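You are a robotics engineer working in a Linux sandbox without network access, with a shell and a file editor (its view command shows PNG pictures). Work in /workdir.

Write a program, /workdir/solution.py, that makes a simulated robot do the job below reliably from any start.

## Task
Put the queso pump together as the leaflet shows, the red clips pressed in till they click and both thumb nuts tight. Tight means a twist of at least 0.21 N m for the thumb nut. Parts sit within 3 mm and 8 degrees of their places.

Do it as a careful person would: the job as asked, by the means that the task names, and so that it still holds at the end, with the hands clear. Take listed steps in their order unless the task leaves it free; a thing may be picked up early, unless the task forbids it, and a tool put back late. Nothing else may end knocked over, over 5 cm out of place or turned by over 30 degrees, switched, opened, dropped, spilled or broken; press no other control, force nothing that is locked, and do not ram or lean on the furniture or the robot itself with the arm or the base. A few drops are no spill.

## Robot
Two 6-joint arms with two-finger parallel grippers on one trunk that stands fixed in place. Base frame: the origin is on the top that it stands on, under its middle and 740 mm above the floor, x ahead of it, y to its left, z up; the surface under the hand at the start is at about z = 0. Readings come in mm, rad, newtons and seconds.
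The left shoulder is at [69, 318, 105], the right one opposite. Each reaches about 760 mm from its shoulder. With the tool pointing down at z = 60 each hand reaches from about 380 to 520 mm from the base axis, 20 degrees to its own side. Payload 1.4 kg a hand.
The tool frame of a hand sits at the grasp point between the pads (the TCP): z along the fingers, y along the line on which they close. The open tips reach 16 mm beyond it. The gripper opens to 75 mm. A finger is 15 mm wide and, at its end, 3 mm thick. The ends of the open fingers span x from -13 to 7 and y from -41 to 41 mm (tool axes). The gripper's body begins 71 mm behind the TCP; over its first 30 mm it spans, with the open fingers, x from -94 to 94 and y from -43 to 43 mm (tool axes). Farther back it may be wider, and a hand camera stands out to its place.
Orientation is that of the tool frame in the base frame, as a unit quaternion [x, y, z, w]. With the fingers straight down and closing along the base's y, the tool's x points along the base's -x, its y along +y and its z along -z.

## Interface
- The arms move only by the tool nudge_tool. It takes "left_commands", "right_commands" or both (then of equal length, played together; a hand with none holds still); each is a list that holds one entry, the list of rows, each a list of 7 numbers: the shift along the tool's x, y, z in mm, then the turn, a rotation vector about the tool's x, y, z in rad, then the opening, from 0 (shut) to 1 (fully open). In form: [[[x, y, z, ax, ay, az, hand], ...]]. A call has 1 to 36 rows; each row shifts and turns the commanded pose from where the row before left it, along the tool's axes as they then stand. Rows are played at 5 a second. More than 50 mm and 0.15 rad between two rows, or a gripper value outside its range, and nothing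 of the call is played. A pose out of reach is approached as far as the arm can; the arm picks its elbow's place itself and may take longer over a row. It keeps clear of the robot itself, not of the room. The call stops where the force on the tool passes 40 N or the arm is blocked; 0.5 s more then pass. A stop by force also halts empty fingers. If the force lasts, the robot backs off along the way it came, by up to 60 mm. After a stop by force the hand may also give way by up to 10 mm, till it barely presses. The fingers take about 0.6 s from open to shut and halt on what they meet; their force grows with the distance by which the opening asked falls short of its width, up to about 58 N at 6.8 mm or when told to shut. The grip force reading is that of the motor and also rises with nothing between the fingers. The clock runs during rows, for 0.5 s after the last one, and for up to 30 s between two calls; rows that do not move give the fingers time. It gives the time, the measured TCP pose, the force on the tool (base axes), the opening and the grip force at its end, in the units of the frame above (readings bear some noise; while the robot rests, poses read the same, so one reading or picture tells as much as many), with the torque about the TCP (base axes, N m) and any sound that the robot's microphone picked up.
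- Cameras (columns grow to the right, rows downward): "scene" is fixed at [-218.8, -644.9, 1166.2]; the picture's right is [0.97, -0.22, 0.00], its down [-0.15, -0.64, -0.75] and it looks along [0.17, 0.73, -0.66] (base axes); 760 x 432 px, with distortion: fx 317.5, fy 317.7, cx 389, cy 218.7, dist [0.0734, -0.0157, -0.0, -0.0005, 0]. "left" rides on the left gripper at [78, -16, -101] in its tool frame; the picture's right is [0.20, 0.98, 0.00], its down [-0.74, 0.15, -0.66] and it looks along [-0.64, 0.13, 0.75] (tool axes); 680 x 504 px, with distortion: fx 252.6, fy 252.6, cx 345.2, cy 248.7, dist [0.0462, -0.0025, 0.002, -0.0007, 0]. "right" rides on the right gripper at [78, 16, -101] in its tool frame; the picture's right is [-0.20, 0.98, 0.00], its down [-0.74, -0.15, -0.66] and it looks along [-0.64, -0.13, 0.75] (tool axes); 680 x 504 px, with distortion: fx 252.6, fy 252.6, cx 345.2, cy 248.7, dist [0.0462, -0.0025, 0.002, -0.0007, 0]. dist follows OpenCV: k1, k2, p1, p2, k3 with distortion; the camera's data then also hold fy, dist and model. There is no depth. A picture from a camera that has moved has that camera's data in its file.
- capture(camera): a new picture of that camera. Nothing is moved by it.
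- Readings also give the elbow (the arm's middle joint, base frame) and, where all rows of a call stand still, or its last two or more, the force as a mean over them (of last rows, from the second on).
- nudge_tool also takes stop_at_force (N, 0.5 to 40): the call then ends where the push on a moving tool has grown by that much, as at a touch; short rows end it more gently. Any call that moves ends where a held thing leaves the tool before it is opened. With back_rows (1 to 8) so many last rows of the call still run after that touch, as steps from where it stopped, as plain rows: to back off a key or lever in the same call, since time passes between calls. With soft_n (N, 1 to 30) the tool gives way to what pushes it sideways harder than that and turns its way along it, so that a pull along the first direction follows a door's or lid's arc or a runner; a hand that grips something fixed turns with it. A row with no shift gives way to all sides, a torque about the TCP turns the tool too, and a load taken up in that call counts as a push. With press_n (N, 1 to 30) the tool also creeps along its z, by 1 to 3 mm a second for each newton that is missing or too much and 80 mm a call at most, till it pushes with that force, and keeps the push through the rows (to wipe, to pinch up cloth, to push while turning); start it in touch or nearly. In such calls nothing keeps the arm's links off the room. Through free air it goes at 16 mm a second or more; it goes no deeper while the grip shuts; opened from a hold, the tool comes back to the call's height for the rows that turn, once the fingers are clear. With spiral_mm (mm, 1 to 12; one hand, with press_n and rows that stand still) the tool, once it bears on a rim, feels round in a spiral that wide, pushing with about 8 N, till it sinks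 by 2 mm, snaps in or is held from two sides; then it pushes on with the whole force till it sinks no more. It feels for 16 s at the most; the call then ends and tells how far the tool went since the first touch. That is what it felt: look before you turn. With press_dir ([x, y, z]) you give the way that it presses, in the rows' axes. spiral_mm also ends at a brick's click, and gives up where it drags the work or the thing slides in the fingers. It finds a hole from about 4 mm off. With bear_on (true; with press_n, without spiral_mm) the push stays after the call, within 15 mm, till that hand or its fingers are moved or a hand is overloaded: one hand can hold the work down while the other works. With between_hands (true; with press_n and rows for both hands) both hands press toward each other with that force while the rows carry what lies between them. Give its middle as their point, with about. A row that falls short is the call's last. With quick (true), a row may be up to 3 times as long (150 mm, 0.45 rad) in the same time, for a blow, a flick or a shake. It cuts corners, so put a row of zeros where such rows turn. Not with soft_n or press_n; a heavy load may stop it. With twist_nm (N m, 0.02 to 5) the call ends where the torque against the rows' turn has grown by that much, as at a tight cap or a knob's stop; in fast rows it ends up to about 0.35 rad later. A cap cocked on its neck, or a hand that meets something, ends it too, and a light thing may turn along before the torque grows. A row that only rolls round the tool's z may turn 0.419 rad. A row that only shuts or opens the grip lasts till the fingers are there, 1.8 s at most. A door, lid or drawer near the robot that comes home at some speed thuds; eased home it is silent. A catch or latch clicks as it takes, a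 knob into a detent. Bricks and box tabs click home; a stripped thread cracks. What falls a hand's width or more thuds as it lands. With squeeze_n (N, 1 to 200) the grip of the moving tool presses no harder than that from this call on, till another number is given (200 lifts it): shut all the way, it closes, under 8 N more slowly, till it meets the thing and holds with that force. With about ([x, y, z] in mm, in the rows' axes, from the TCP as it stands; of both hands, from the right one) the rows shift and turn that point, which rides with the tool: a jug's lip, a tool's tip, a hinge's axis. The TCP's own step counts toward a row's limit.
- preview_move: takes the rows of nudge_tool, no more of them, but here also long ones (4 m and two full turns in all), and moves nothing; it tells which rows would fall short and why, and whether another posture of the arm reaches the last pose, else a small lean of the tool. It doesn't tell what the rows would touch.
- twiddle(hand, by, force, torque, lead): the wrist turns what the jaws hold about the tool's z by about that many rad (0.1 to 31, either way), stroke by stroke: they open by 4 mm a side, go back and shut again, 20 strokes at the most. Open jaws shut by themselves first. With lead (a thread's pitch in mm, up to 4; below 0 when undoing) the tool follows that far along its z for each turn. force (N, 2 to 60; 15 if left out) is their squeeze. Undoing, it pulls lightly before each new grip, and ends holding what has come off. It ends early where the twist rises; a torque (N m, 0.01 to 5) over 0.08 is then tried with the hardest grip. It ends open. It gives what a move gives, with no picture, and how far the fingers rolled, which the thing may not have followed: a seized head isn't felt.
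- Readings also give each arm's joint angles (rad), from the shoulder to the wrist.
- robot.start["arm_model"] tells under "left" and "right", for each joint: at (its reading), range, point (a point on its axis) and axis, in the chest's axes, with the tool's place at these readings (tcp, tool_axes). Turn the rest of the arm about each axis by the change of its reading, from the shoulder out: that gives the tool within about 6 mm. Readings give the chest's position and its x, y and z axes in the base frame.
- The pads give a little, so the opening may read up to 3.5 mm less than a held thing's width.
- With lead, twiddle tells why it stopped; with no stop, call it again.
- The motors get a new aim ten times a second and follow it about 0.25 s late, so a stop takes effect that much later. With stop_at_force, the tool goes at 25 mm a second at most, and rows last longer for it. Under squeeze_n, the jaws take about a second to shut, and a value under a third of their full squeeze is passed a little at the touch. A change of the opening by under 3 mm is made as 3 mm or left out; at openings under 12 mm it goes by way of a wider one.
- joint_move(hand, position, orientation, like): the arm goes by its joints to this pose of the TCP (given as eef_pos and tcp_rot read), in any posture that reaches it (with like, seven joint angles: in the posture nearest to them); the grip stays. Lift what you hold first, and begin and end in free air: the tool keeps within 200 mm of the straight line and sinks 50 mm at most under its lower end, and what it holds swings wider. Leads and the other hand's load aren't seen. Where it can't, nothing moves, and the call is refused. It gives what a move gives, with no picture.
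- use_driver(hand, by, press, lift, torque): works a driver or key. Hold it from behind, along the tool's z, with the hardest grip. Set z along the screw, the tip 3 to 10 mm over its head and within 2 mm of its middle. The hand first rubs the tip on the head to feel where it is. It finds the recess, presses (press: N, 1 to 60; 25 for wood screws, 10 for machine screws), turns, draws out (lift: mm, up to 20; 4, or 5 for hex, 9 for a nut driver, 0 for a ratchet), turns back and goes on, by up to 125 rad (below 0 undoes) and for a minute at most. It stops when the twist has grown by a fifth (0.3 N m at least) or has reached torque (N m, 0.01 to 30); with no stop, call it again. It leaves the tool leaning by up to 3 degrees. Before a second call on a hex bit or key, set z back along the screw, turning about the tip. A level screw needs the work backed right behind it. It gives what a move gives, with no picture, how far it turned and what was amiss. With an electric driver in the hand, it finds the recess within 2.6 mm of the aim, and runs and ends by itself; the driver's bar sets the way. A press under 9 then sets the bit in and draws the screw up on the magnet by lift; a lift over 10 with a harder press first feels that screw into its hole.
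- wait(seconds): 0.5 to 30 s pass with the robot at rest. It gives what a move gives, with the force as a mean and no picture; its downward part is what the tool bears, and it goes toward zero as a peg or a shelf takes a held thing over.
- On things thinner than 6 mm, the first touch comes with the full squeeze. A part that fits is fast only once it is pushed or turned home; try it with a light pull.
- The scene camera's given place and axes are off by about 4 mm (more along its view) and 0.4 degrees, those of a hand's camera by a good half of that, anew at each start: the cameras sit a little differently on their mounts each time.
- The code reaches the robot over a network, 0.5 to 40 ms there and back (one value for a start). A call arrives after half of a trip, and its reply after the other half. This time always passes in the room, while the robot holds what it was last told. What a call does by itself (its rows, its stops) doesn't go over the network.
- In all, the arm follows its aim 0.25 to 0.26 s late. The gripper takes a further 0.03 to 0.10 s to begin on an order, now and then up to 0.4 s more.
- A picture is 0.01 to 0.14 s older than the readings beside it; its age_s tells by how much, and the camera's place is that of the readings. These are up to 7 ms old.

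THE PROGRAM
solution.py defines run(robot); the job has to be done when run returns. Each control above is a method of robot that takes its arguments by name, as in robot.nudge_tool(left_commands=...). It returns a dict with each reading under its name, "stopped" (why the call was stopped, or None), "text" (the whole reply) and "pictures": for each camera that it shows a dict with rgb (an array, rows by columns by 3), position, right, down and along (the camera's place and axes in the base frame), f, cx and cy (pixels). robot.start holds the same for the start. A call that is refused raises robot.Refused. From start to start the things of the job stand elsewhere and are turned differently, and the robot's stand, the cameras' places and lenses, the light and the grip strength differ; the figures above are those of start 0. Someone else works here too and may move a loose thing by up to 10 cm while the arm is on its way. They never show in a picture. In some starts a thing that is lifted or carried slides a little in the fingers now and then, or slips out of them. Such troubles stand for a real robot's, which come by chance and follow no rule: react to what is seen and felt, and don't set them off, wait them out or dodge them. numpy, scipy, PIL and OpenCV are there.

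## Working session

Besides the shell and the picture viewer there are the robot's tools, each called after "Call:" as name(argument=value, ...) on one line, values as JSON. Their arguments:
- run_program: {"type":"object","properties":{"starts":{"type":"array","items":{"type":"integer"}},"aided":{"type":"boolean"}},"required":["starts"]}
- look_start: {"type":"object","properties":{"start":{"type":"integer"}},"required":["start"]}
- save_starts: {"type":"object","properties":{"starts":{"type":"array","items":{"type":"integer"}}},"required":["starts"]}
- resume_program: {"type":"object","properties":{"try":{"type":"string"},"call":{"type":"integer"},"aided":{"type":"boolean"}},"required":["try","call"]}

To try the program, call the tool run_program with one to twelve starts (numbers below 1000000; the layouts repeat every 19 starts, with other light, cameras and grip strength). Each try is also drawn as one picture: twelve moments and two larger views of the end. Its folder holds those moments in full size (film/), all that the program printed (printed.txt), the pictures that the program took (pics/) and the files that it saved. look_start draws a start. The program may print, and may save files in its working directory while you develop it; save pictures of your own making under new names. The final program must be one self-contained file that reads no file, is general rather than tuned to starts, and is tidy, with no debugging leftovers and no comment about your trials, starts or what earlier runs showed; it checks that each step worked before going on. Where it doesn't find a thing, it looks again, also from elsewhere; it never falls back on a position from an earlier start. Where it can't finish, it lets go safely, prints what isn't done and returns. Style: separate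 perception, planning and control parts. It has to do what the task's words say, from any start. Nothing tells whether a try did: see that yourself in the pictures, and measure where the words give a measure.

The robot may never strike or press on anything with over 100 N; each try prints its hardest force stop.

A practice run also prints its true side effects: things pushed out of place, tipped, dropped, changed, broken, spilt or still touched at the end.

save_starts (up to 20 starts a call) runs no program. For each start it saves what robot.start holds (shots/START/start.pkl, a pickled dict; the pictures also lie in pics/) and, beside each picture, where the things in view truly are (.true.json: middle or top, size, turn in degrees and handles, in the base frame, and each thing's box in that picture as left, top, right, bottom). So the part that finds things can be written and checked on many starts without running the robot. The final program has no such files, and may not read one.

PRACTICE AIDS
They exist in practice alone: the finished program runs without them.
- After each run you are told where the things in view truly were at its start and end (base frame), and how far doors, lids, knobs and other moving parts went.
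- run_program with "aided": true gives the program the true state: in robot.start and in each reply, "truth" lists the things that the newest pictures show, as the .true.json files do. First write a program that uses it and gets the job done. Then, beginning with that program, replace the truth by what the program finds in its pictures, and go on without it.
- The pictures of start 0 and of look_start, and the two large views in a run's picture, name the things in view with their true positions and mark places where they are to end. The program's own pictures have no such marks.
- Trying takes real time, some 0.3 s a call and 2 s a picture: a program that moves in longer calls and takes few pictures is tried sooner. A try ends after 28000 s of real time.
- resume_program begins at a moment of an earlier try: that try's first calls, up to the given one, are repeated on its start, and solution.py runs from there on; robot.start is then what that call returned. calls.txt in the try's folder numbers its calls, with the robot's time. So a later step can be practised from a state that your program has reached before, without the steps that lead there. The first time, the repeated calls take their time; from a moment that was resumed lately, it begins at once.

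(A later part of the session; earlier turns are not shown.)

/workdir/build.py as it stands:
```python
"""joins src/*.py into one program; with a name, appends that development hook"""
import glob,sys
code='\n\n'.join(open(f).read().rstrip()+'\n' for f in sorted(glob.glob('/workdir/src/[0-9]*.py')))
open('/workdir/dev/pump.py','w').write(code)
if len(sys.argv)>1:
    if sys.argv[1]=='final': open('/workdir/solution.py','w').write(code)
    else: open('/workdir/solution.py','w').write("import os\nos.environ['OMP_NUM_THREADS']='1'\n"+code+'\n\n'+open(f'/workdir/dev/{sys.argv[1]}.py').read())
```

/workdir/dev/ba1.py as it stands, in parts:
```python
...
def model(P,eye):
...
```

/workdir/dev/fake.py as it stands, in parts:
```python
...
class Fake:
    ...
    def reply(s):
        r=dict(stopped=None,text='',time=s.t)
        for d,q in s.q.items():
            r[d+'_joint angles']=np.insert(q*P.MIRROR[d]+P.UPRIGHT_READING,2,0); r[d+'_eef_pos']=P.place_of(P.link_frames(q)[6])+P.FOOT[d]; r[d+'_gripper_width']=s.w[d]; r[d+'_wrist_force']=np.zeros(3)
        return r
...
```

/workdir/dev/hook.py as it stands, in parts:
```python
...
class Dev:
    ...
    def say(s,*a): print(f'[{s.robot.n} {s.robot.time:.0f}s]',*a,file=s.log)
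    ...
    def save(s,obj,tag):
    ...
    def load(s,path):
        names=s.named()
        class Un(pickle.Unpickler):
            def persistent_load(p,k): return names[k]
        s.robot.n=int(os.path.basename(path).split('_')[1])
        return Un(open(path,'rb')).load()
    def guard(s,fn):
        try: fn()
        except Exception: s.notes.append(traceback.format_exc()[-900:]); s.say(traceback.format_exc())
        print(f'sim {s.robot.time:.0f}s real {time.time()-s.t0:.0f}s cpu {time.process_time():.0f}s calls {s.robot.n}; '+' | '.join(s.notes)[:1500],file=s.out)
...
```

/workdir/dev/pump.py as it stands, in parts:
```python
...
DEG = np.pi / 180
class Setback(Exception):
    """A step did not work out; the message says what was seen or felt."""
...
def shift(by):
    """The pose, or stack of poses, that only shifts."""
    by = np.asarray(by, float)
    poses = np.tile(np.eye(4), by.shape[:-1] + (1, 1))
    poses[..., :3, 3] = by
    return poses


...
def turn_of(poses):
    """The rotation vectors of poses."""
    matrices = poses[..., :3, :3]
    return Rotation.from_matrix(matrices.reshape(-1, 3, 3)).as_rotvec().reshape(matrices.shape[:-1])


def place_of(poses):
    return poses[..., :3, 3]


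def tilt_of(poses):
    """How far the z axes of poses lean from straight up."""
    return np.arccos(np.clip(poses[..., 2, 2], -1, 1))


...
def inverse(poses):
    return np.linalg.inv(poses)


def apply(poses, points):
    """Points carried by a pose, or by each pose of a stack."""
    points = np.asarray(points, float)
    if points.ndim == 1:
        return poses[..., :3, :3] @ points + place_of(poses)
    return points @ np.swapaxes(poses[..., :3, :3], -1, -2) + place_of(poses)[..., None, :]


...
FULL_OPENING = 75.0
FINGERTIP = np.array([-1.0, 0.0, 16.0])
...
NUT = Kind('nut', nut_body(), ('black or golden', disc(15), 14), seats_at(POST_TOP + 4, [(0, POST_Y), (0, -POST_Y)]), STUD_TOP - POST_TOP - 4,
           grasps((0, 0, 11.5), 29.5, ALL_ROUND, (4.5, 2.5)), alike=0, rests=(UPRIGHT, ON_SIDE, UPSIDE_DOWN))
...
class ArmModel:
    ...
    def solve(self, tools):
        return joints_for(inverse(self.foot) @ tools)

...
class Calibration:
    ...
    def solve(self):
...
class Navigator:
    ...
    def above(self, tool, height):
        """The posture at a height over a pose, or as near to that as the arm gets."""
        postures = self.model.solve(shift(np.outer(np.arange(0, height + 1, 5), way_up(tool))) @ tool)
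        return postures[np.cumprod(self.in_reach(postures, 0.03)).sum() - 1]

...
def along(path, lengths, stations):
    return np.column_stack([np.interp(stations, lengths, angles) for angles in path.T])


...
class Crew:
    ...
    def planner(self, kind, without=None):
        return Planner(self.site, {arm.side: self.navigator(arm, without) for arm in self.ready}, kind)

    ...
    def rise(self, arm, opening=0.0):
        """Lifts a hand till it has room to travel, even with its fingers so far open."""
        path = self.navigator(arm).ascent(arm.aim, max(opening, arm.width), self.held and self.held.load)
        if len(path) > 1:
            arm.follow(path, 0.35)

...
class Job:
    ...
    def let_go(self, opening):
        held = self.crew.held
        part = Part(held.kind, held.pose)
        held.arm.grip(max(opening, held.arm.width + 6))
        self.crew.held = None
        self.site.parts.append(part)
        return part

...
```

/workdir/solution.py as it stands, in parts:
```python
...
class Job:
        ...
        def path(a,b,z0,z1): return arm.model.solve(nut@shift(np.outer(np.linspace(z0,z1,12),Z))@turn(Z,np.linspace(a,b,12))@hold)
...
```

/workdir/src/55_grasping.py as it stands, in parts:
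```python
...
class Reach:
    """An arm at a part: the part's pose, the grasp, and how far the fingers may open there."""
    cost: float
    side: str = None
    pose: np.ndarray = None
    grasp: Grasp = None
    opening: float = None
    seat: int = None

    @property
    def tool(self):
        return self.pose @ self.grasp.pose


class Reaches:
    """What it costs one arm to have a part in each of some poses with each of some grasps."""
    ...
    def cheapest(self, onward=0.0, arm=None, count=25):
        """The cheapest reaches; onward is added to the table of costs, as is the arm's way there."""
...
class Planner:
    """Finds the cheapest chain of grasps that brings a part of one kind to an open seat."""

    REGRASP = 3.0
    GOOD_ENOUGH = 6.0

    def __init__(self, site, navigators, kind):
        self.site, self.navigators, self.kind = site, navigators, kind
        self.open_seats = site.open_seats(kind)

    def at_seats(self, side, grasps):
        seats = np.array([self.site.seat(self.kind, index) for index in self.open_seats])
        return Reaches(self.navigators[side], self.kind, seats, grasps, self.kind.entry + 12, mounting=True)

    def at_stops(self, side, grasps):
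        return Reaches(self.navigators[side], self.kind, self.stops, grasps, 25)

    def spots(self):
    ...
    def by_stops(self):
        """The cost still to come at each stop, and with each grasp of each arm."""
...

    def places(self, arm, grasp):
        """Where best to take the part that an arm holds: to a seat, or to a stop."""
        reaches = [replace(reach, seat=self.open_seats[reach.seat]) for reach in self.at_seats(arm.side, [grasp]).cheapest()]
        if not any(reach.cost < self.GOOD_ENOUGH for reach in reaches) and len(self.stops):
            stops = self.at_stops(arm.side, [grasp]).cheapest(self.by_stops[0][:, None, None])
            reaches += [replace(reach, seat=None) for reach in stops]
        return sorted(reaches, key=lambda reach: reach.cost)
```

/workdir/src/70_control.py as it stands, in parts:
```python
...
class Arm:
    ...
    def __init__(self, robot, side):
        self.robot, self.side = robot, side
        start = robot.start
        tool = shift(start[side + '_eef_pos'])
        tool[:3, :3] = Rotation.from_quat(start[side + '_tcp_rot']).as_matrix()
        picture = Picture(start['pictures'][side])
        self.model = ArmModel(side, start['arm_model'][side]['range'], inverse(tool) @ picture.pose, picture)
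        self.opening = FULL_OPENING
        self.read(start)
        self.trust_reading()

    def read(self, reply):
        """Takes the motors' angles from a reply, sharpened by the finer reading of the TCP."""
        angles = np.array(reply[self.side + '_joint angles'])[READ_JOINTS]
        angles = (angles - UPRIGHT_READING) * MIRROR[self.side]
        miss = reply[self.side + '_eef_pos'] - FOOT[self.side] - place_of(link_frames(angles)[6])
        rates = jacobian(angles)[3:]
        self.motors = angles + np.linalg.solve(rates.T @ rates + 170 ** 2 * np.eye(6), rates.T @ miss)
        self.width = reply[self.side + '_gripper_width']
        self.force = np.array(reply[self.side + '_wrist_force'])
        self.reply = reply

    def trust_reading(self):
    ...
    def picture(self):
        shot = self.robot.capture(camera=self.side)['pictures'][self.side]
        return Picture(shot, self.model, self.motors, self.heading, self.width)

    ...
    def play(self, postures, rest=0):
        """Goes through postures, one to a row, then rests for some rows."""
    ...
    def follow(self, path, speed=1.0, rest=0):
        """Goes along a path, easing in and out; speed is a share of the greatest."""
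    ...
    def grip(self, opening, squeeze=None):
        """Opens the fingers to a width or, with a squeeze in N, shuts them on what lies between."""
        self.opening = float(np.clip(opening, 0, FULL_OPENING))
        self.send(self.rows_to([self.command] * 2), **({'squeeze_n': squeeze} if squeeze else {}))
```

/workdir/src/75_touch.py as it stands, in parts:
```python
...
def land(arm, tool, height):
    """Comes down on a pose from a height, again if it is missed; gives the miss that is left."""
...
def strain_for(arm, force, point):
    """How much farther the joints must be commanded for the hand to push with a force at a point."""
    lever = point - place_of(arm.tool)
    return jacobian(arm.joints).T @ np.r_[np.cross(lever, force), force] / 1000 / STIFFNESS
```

```bash
cd /workdir && python3 - <<'E'
import re
def sub(path,a,b,count=1):
    s=open(path).read(); assert a in s,(path,a); open(path,'w').write(s.replace(a,b,count))
# --- planning: a part may be let go a little above its place; strokes for the nut
sub('src/55_grasping.py',"""    seat: int = None

    @property""","""    seat: int = None
    lift: float = 0.0                # how far above its place the part has to be let go

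    @property""")
sub('src/55_grasping.py',"""    def at_seats(self, side, grasps):
        seats = np.array([self.site.seat(self.kind, index) for index in self.open_seats])
        return Reaches(self.navigators[side], self.kind, seats, grasps, self.kind.entry + 12, mounting=True)

    def at_stops(self, side, grasps):
        return Reaches(self.navigators[side], self.kind, self.stops, grasps, 25)
""","""    def at_seats(self, side, grasps, lift=0.0):
        seats = shift(lift * Z) @ np.array([self.site.seat(self.kind, index) for index in self.open_seats])
        return Reaches(self.navigators[side], self.kind, seats, grasps, self.kind.entry + 10 - lift, mounting=True)

    def at_stops(self, side, grasps, lift=0.0):
        return Reaches(self.navigators[side], self.kind, shift(lift * Z) @ self.stops, grasps, 25)
""")
s=open('src/55_grasping.py').read()
s=s[:s.index('    def places(self')]+'''    def places(self, arm, grasp, to_seat=True):
        """Where best to take the part that an arm holds: to a seat, or to a stop."""
        def lowered(reaches, lift, seats):
            return [replace(reach, cost=reach.cost + lift / 2, pose=shift(-lift * Z) @ reach.pose,
                            seat=seats and seats[reach.seat], lift=lift) for reach in reaches]

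        reaches = []
        for lift in self.LIFTS if to_seat else ():
            reaches += lowered(self.at_seats(arm.side, [grasp], lift).cheapest(), lift, self.open_seats)
        if not any(reach.cost < self.GOOD_ENOUGH for reach in reaches) and len(self.stops):
            onward = np.minimum(self.by_stops[0], 50)[:, None, None]
            for lift in self.LIFTS:
                reaches += lowered(self.at_stops(arm.side, [grasp], lift).cheapest(onward), lift, None)
        return sorted(reaches, key=lambda reach: reach.cost)

    def stroke(self, seat, working):
        """The best stroke for a nut: an arm, its opening, and the tool's poses in clockwise order."""
        best, grasps = (np.inf,), [grasp for grasp in self.kind.grasps if not grasp.cost]
        for side, navigator in self.navigators.items():
            table = Reaches(navigator, self.kind, (seat @ shift(2 * Z))[None], grasps, 24, mounting=True)
            count = len(self.kind.symmetries)
            for length in range(2, count // 2 + 2):
                runs = (np.arange(count)[:, None] - np.arange(length)) % count
                costs = table.costs[0, runs].max(1) + 24 / (length - 1) + 0.5 * (side != working.side)
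                first, which = np.unravel_index(costs.argmin(), costs.shape)
                if costs[first, which] < best[0]:
                    best = (costs[first, which], side, table.openings[0, runs[first], which].min(),
                            table.poses[0, runs[first]] @ grasps[which].pose)
        if len(best) == 1:
            raise Setback('no hand can turn it')
        return best[1:]
'''
s=s.replace("    GOOD_ENOUGH = 6.0\n","    GOOD_ENOUGH = 6.0\n    LIFTS = (0.0, 2.0, 4.5)\n")
open('src/55_grasping.py','w').write(s)
# --- control: sounds and torque
sub('src/70_control.py',"""        self.opening = FULL_OPENING
        self.read(start)""","""        self.opening, self.sounds = FULL_OPENING, ''
        self.read(start)""")
sub('src/70_control.py',"""        self.reply = reply
""","""        self.torque = np.array(reply[self.side + '_torque'])
        self.sounds += str(reply.get('heard', ''))
        self.reply = reply
""")
s=open('src/75_touch.py').read()
s=s.rstrip()+'''


def press(arm, direction, point, most):
    """Pushes ever harder at a point till a click is heard, and eases off; tells whether it was."""
    rest, start = arm.aim, place_of(arm.tool)
    for force in np.arange(6, most + 1, 4):
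        if has_clicked(arm) or (place_of(arm.tool) - start) @ direction > 9:
            break
        arm.follow([rest + strain_for(arm, force * direction, point)], 0.1, rest=1)
    arm.follow([rest], 0.2)
    return has_clicked(arm)


def has_clicked(arm):
    return 'snap' in arm.sounds or 'click' in arm.sounds


class Screwing:
    """Turns a nut stroke by stroke.  While it runs, the fingers slip before its thread can strip."""

    RUNNING_SQUEEZE = 28.0
    MET, TIGHT = 0.2, 0.4            # twists in N m as they read, with the wrist's friction

    def __init__(self, arm, tools, opening, axis):
        self.arm, self.opening, self.axis = arm, opening, axis
        self.postures = arm.model.solve(tools)
        self.sunk = arm.model.solve(shift(np.outer(np.linspace(0, -2, len(tools)), axis[:3, 2])) @ tools)
        self.span = np.abs(turn_of(tools[1:] @ inverse(tools[:-1])) @ axis[:3, 2]).sum()

    @property
    def twist(self):
        """With which the hand turns the nut clockwise."""
        lever = (place_of(self.arm.tool) - place_of(self.axis)) / 1000
        return (self.arm.torque + np.cross(lever, self.arm.force)) @ self.axis[:3, 2]

    def take(self, squeeze):
        self.arm.grip(0, squeeze)
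        if not 24 < self.arm.width < 33:
            raise Setback(f'the fingers shut to {self.arm.width:.0f} mm beside the nut')

    def go_back(self):
        self.arm.grip(self.opening)
        self.arm.follow(self.postures[::-1], 1.15)

    def run_down(self, turns):
        """Turns the nut till it bears on something; tells whether it does."""
        for _ in range(int(turns * 2 * np.pi / self.span) + 1):
            self.take(self.RUNNING_SQUEEZE)
            self.arm.follow(self.sunk, 1.15)
            met = self.twist > self.MET
            self.go_back()
            if met:
                return True
        return False

    def tighten(self):
        """Goes on in short steps with the hardest grip; tells whether the twist got high enough."""
        self.take(200)
        lengths, twists = np.linspace(0, self.span, len(self.postures)), [0]
        for angle in np.arange(0.02, min(self.span, 0.6), 0.02):
            self.arm.play(along(self.postures, lengths, [angle]), rest=1)
            twists.append(self.twist)
            if min(twists[-2:]) > self.TIGHT - 0.08 and twists[-1] > self.TIGHT:
                break
        self.arm.grip(self.opening)
        self.arm.follow(self.postures[:1], 0.6)
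        return max(twists) > self.TIGHT
'''
open('src/75_touch.py','w').write(s)
E
cat > dev/h_nut.py <<'E'
import sys; sys.path.insert(0,'/workdir/dev')
import hook
def run(robot):
    dev=hook.Dev(globals(),robot)
    def go():
        job,reach,run_up,tool=dev.load('/workdir/runs/011_start6/ck_0587_nutdown.pkl'); dev.job=job
        held=job.crew.held; arm=held.arm; side=arm.side; arm.sounds=''; crew=job.crew; site=job.site
        def note(tag):
            t=[t for t in dev.robot.truth if 'nut' in t['name'] and t['centre'][2]>60]
            dev.say(tag,'tip',apply(inverse(site.housing)@arm.tool,FINGERTIP).round(1),'F',arm.force,'T',arm.torque,'w',arm.width,[(a['centre'][2],a['yaw']) for a in t],arm.reply.get('heard'))
        part=job.let_go(44); crew.rise(arm); arm.picture(); note('let go')
        seat=site.seat(NUT,reach.seat)
        side,opening,tools=crew.planner(NUT,part).stroke(seat,arm)
        dev.say(side,opening,len(tools),180-tilt_of(tools[0])/DEG)
        crew.go(arm,crew.navigator(arm).above(tools[0],30),opening); arm.picture()
        land(arm,tools[0],22)
        sc=Screwing(arm,tools,opening,seat)
        gb=sc.go_back
        def g(): note(f'twist {sc.twist:.2f}'); gb()
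        sc.go_back=g
        dev.say(sc.run_down(10))
        dev.save((job,sc),'met')
        sc.take(200); lengths=np.linspace(0,sc.span,len(sc.postures))
        for angle in np.r_[np.arange(0.02,0.3,0.02),np.arange(0.3,1.5,0.1)]:
            arm.play(along(sc.postures,lengths,[angle]),rest=1); note(f'{angle:.2f} twist {sc.twist:.2f}')
        arm.grip(44)
    dev.guard(go)
E
python3 build.py h_nut
```

```text
(no output)
```

Call:
resume_program(try="011_start6", call=587, aided=true)

```text
start 6: the program ran to its end; ended at 1158 s after 69 calls; force stops 0; side effects: none; picture: runs/013_start6/film.png
truly, at the start (base frame, mm): pump housing middle [303.0, 352.0, 70.0], turned -176.0 degrees; bronze bush middle [176.0, 614.0, 17.0], turned -18.0 degrees; black rotor middle [282.0, 496.0, 29.0], turned 72.0 degrees; white roller middle [175.0, 527.0, 22.0], turned 174.0 degrees; white roller middle [285.0, 646.0, 22.0], turned -143.0 degrees; white roller middle [194.0, 66.0, 22.0], turned 164.0 degrees; white roller middle [193.0, 140.0, 22.0], turned -36.0 degrees; blue retainer middle [207.0, 684.0, 21.0], turned 43.0 degrees; pump tube middle [421.0, 572.0, 19.0], turned 0.0 degrees; clear cover middle [362.0, 51.0, 35.0], turned -85.0 degrees; red tube clip middle [129.0, 423.0, 6.0], turned -130.0 degrees; red tube clip middle [262.0, 76.0, 18.0], turned -95.0 degrees; thumb nut middle [271.0, 174.0, 21.0], turned -74.0 degrees; thumb nut middle [440.0, 262.0, 21.0], turned 64.0 degrees; brown prep board middle [436.0, 350.0, 6.0], turned -90.0 degrees; queso pump leaflet middle [603.0, 350.0, 145.0], turned -90.0 degrees
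truly, at the end (base frame, mm): pump housing middle [303.0, 352.0, 70.0], turned -176.0 degrees; black rotor middle [304.0, 341.0, 78.0], turned 7.0 degrees; white roller middle [287.0, 354.0, 77.0], turned 80.0 degrees; white roller middle [290.0, 325.0, 77.0], turned -153.0 degrees; white roller middle [316.0, 357.0, 77.0], turned -82.0 degrees; white roller middle [320.0, 328.0, 77.0], turned -51.0 degrees; blue retainer middle [304.0, 341.0, 97.0], turned 5.0 degrees; pump tube middle [301.0, 377.0, 77.0], turned -175.0 degrees; clear cover middle [303.0, 341.0, 110.0], turned -176.0 degrees; red tube clip middle [259.0, 416.0, 87.0], turned 5.0 degrees; red tube clip middle [338.0, 422.0, 87.0], turned 4.0 degrees; thumb nut middle [376.0, 346.0, 124.0], turned -56.0 degrees; thumb nut middle [440.0, 262.0, 21.0], turned 64.0 degrees; brown prep board middle [436.0, 350.0, 6.0], turned -90.0 degrees; loose red shirt middle [272.0, -147.0, 44.0], its own corners (two of the hem, then the upper outer ends) [[177.0, -157.0, 5.0], [282.0, -128.0, 2.0], [192.0, -277.0, 12.0], [202.0, -88.0, 1.0]], the middle of its top edge [383.0, -180.0, 5.0], 12% lying open; queso pump leaflet middle [603.0, 350.0, 145.0], turned -90.0 degrees
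sim 1158s real 458s cpu 2s calls 656; Traceback (most recent call last):
  File "/workdir/dev/hook.py", line 62, in guard
    try: fn()
         ~~^^
  File "solution.py", line 2495, in go
    dev.save((job,sc),'met')
    ~~~~~~~~^^^^^^^^^^^^^^^^
  File "/workdir/dev/hook.py", line 54, in save
    with open(f'ck_{s.robot.n:04d}_{tag}.pkl','wb') as f: Pk(f).dump(obj)
                                                          ~~~~~~~~~~^^^^^
AttributeError: Can't get local object 'run.<locals>.go.<locals>.g'
```

```bash
cd /workdir && cut -c1-160 runs/013_start6/log.txt | grep -v '  run'
```

```text
[590 965s] let go tip [  0.5  71.5 145. ] F [-1.8  0.1 -2. ] T [ 0.03 -0.05  0.02] w 43.6 [(130.0, -36.0)] None
[590 965s] left 43.5 11 9.996795093530778
[596 975s]  land miss [0.2 0.6 0.8]
[598 981s] twist 0.02 tip [  1.9  72.4 110.7] F [-0.3  1.4  1.2] T [-0.18  0.14  0.02] w 28.8 [(130.0, 176.0)] None
[602 993s] twist 0.02 tip [  0.9  72.1 107.6] F [0.4 1.6 0.6] T [-0.12  0.17  0.02] w 29.2 [(129.0, 26.0)] None
[606 1005s] twist 0.07 tip [  0.4  72.1 109.4] F [-2.5  1.7  0.4] T [-0.05 -0.07  0.06] w 28.8 [(129.0, -123.0)] None
[610 1018s] twist 0.03 tip [  1.2  72.  109.1] F [-2.   0.8  0.5] T [-0.09 -0.11  0.03] w 28.8 [(128.0, 88.0)] None
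[614 1030s] twist 0.01 tip [  0.8  71.8 108.5] F [-1.3  1.4 -0.5] T [-0.03 -0.09  0.01] w 28.8 [(128.0, -62.0)] None
[618 1042s] twist 0.00 tip [  1.8  71.9 108. ] F [-1.5  0.6  0.2] T [-0.12  0.2   0.  ] w 28.8 [(127.0, 149.0)] None
[622 1054s] twist 0.01 tip [  0.9  72.1 110. ] F [-0.7  2.   2.3] T [-0.17  0.12  0.01] w 28.8 [(127.0, 0.0)] None
[626 1066s] twist 0.06 tip [  0.5  71.5 108.7] F [0.4 1.1 1.7] T [-0.27  0.23  0.06] w 28.4 [(127.0, -148.0)] None
[630 1078s] twist 0.08 tip [  0.6  71.2 109.4] F [0.5 1.3 1. ] T [-0.17  0.21  0.08] w 28.4 [(126.0, 63.0)] None
[634 1090s] twist 0.05 tip [  0.3  71.8 109.8] F [-0.3  0.8  0.1] T [-0.19  0.22  0.05] w 28.4 [(126.0, -86.0)] None
[638 1103s] twist 0.08 tip [ -0.   71.5 109.9] F [-0.4  0.9  1.1] T [-0.15  0.21  0.08] w 28.4 [(125.0, 125.0)] None
[642 1115s] twist 0.01 tip [  0.4  71.4 108.2] F [0.3 2.7 0.8] T [-0.21  0.29  0.02] w 28.4 [(125.0, -25.0)] None
[646 1127s] twist 0.05 tip [  1.   71.2 109.2] F [-2.6  0.8 -0.3] T [ 0.   -0.3   0.05] w 28.4 [(125.0, -175.0)] None
[650 1140s] twist 0.08 tip [  0.4  71.5 110.3] F [-0.3  1.5  1. ] T [-0.09  0.31  0.08] w 28.4 [(124.0, 35.0)] None
[654 1152s] twist 0.36 tip [  5.1  72.3 109.7] F [1.1 0.3 1.4] T [ 0.   -0.04  0.36] w 28.4 [(124.0, -56.0)] None
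[656 1158s] True
[656 1158s] Traceback (most recent call last):
  File "/workdir/dev/hook.py", line 62, in guard
    try: fn()
         ~~^^
  File "solution.py", line 2495, in go
    dev.save((job,sc),'met')
    ~~~~~~~~^^^^^^^^^^^^^^^^
  File "/workdir/dev/hook.py", line 54, in save
    with open(f'ck_{s.robot.n:04d}_{tag}.pkl','wb') as f: Pk(f).dump(obj)
                                                          ~~~~~~~~~~^^^^^
AttributeError: Can't get local object 'run.<locals>.go.<locals>.g'
```

```bash
cd /workdir && sed -i "/dev.save((job,sc),'met')/d" dev/h_nut.py && python3 build.py h_nut
```

```text
(no output)
```

Call:
resume_program(try="011_start6", call=587, aided=true)

```text
start 6: the program ran to its end; ended at 1187 s after 99 calls; force stops 0; side effects: none; picture: runs/014_start6/film.png
truly, at the start (base frame, mm): pump housing middle [303.0, 352.0, 70.0], turned -176.0 degrees; bronze bush middle [176.0, 614.0, 17.0], turned -18.0 degrees; black rotor middle [282.0, 496.0, 29.0], turned 72.0 degrees; white roller middle [175.0, 527.0, 22.0], turned 174.0 degrees; white roller middle [285.0, 646.0, 22.0], turned -143.0 degrees; white roller middle [194.0, 66.0, 22.0], turned 164.0 degrees; white roller middle [193.0, 140.0, 22.0], turned -36.0 degrees; blue retainer middle [207.0, 684.0, 21.0], turned 43.0 degrees; pump tube middle [421.0, 572.0, 19.0], turned 0.0 degrees; clear cover middle [362.0, 51.0, 35.0], turned -85.0 degrees; red tube clip middle [129.0, 423.0, 6.0], turned -130.0 degrees; red tube clip middle [262.0, 76.0, 18.0], turned -95.0 degrees; thumb nut middle [271.0, 174.0, 21.0], turned -74.0 degrees; thumb nut middle [440.0, 262.0, 21.0], turned 64.0 degrees; brown prep board middle [436.0, 350.0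, 6.0], turned -90.0 degrees; queso pump leaflet middle [603.0, 350.0, 145.0], turned -90.0 degrees
truly, at the end (base frame, mm): pump housing middle [303.0, 352.0, 70.0], turned -176.0 degrees; black rotor middle [304.0, 341.0, 78.0], turned 6.0 degrees; white roller middle [287.0, 354.0, 77.0], turned 80.0 degrees; white roller middle [290.0, 325.0, 77.0], turned -153.0 degrees; white roller middle [316.0, 358.0, 77.0], turned -82.0 degrees; white roller middle [320.0, 328.0, 77.0], turned -51.0 degrees; blue retainer middle [304.0, 341.0, 97.0], turned 5.0 degrees; pump tube middle [301.0, 377.0, 77.0], turned -175.0 degrees; clear cover middle [303.0, 342.0, 110.0], turned -176.0 degrees; red tube clip middle [259.0, 416.0, 87.0], turned 5.0 degrees; red tube clip middle [338.0, 422.0, 87.0], turned 4.0 degrees; thumb nut middle [376.0, 346.0, 124.0], turned -89.0 degrees; thumb nut middle [440.0, 262.0, 21.0], turned 64.0 degrees; brown prep board middle [436.0, 350.0, 6.0], turned -90.0 degrees; loose red shirt middle [272.0, -147.0, 44.0], its own corners (two of the hem, then the upper outer ends) [[177.0, -157.0, 5.0], [282.0, -128.0, 2.0], [192.0, -277.0, 12.0], [202.0, -88.0, 1.0]], the middle of its top edge [383.0, -180.0, 5.0], 12% lying open; queso pump leaflet middle [603.0, 350.0, 145.0], turned -90.0 degrees
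sim 1187s real 590s cpu 2s calls 686;
```

```bash
cd /workdir && cut -c1-160 runs/014_start6/log.txt | grep -v '  run' | tail -30
```

```text
[648 1130s] twist 0.04 tip [  0.8  71.5 109.6] F [-0.3  3.1 -0.1] T [-0.2   0.27  0.04] w 28.4 [(125.0, -175.0)] None
[652 1142s] twist 0.06 tip [  0.7  71.3 108.9] F [-1.5  2.7  0.4] T [-0.23  0.07  0.06] w 28.4 [(124.0, 35.0)] None
[656 1155s] twist 0.27 tip [  4.   72.  108.5] F [-1.6 -0.3 -0.1] T [ 0.05 -0.22  0.27] w 28.4 [(124.0, -56.0)] None
[658 1160s] True
[660 1163s] 0.02 twist 0.18 tip [  2.6  71.3 110.3] F [ 1.4 -0.9 -0.4] T [-0.04  0.25  0.17] w 28.1 [(124.0, -56.0)] None
[661 1164s] 0.04 twist 0.30 tip [  2.7  71.5 110.2] F [-1.4 -1.5  0.6] T [-0.01 -0.1   0.31] w 28.1 [(124.0, -56.0)] None
[662 1164s] 0.06 twist 0.43 tip [  3.2  71.6 110.3] F [-0.7 -1.1  0.3] T [-0.01  0.02  0.43] w 28.1 [(124.0, -57.0)] None
[663 1165s] 0.08 twist 0.47 tip [  3.6  71.5 110.4] F [-0.9 -1.5 -0.3] T [-0.02 -0.13  0.47] w 28.1 [(124.0, -57.0)] None
[664 1166s] 0.10 twist 0.49 tip [  3.9  71.4 110.4] F [ 0.6 -1.2  0.3] T [0.   0.06 0.48] w 28.1 [(124.0, -58.0)] None
[665 1167s] 0.12 twist 0.55 tip [  4.   71.3 110.4] F [-0.2 -1.2 -0.3] T [0.05 0.05 0.55] w 28.1 [(124.0, -58.0)] None
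[666 1168s] 0.14 twist 0.49 tip [  3.9  71.3 110.4] F [-0.2 -0.5 -0.7] T [ 0.02 -0.06  0.49] w 28.1 [(124.0, -60.0)] None
[667 1169s] 0.16 twist 0.53 tip [  3.9  71.3 110.4] F [-1.3 -2.  -0.1] T [ 0.01 -0.17  0.54] w 28.1 [(124.0, -61.0)] None
[668 1170s] 0.18 twist 0.57 tip [  4.3  71.3 110.4] F [ 0.  -1.1 -0.5] T [0.07 0.11 0.57] w 28.1 [(124.0, -61.0)] None
[669 1171s] 0.20 twist 0.60 tip [  4.1  71.3 110.4] F [-1.1 -1.1 -0.1] T [-0.06 -0.18  0.61] w 28.1 [(124.0, -62.0)] None
[670 1172s] 0.22 twist 0.65 tip [  4.   71.1 110.6] F [ 0.9 -1.7 -0.8] T [0.03 0.06 0.64] w 28.1 [(124.0, -63.0)] None
[671 1173s] 0.24 twist 0.61 tip [  4.1  71.1 110.6] F [ 0.3 -0.9  0.6] T [ 0.04 -0.03  0.61] w 28.1 [(124.0, -64.0)] None
[672 1174s] 0.26 twist 0.71 tip [  4.2  71.1 110.5] F [ 0.8 -2.4  0.9] T [0.04 0.17 0.7 ] w 28.1 [(124.0, -65.0)] None
[673 1175s] 0.28 twist 0.65 tip [  3.8  71.  110.6] F [ 0.9 -1.3 -0.6] T [-0.02 -0.06  0.64] w 28.1 [(124.0, -66.0)] None
[674 1176s] 0.30 twist 0.71 tip [  4.   71.  110.5] F [ 0.5 -1.7 -0.1] T [0.06 0.31 0.7 ] w 28.1 [(124.0, -67.0)] None
[675 1176s] 0.40 twist 0.74 tip [  3.8  70.7 110.5] F [0.7 1.2 0.9] T [-0.15 -0.11  0.74] w 28.1 [(124.0, -71.0)] None
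[676 1178s] 0.50 twist 0.84 tip [  4.2  70.3 110.4] F [ 2.3 -1.1  1. ] T [0.12 0.29 0.82] w 28.1 [(124.0, -75.0)] None
[677 1178s] 0.60 twist 0.89 tip [  3.8  69.9 110.4] F [ 1.2 -0.9  2.9] T [0.04 0.14 0.88] w 28.4 [(124.0, -79.0)] None
[678 1179s] 0.70 twist 0.97 tip [  3.4  69.7 110.3] F [ 2.3 -3.   0.2] T [0.23 0.23 0.94] w 28.4 [(124.0, -83.0)] None
[679 1180s] 0.80 twist 0.91 tip [  3.   69.8 110.4] F [2.2 0.4 1.2] T [-0.08  0.15  0.9 ] w 28.4 [(124.0, -87.0)] None
[680 1181s] 0.90 twist 0.74 tip [  1.9  70.9 110.3] F [ 1.4 -0.1  1.7] T [-0.06  0.04  0.73] w 28.8 [(124.0, -88.0)] None
[681 1182s] 1.00 twist 0.44 tip [  1.2  72.5 110.6] F [ 1.1 -0.3  1.6] T [-0.14 -0.13  0.44] w 28.4 [(124.0, -88.0)] None
[682 1183s] 1.10 twist 0.37 tip [  1.3  72.3 110.4] F [1.3 0.6 1.1] T [0.09 0.06 0.37] w 28.1 [(124.0, -88.0)] None
[683 1184s] 1.20 twist 0.65 tip [  0.8  72.  110.5] F [ 2.5 -0.4  2.2] T [-0.03  0.    0.64] w 28.1 [(124.0, -88.0)] None
[684 1185s] 1.30 twist 0.84 tip [  0.8  71.8 110.5] F [1.8 0.4 2.2] T [-0.3  -0.03  0.84] w 28.4 [(124.0, -89.0)] None
[685 1186s] 1.40 twist 0.75 tip [  0.4  71.8 110.3] F [ 1.6 -0.4  0.6] T [ 0.15 -0.04  0.75] w 28.8 [(124.0, -89.0)] None
```

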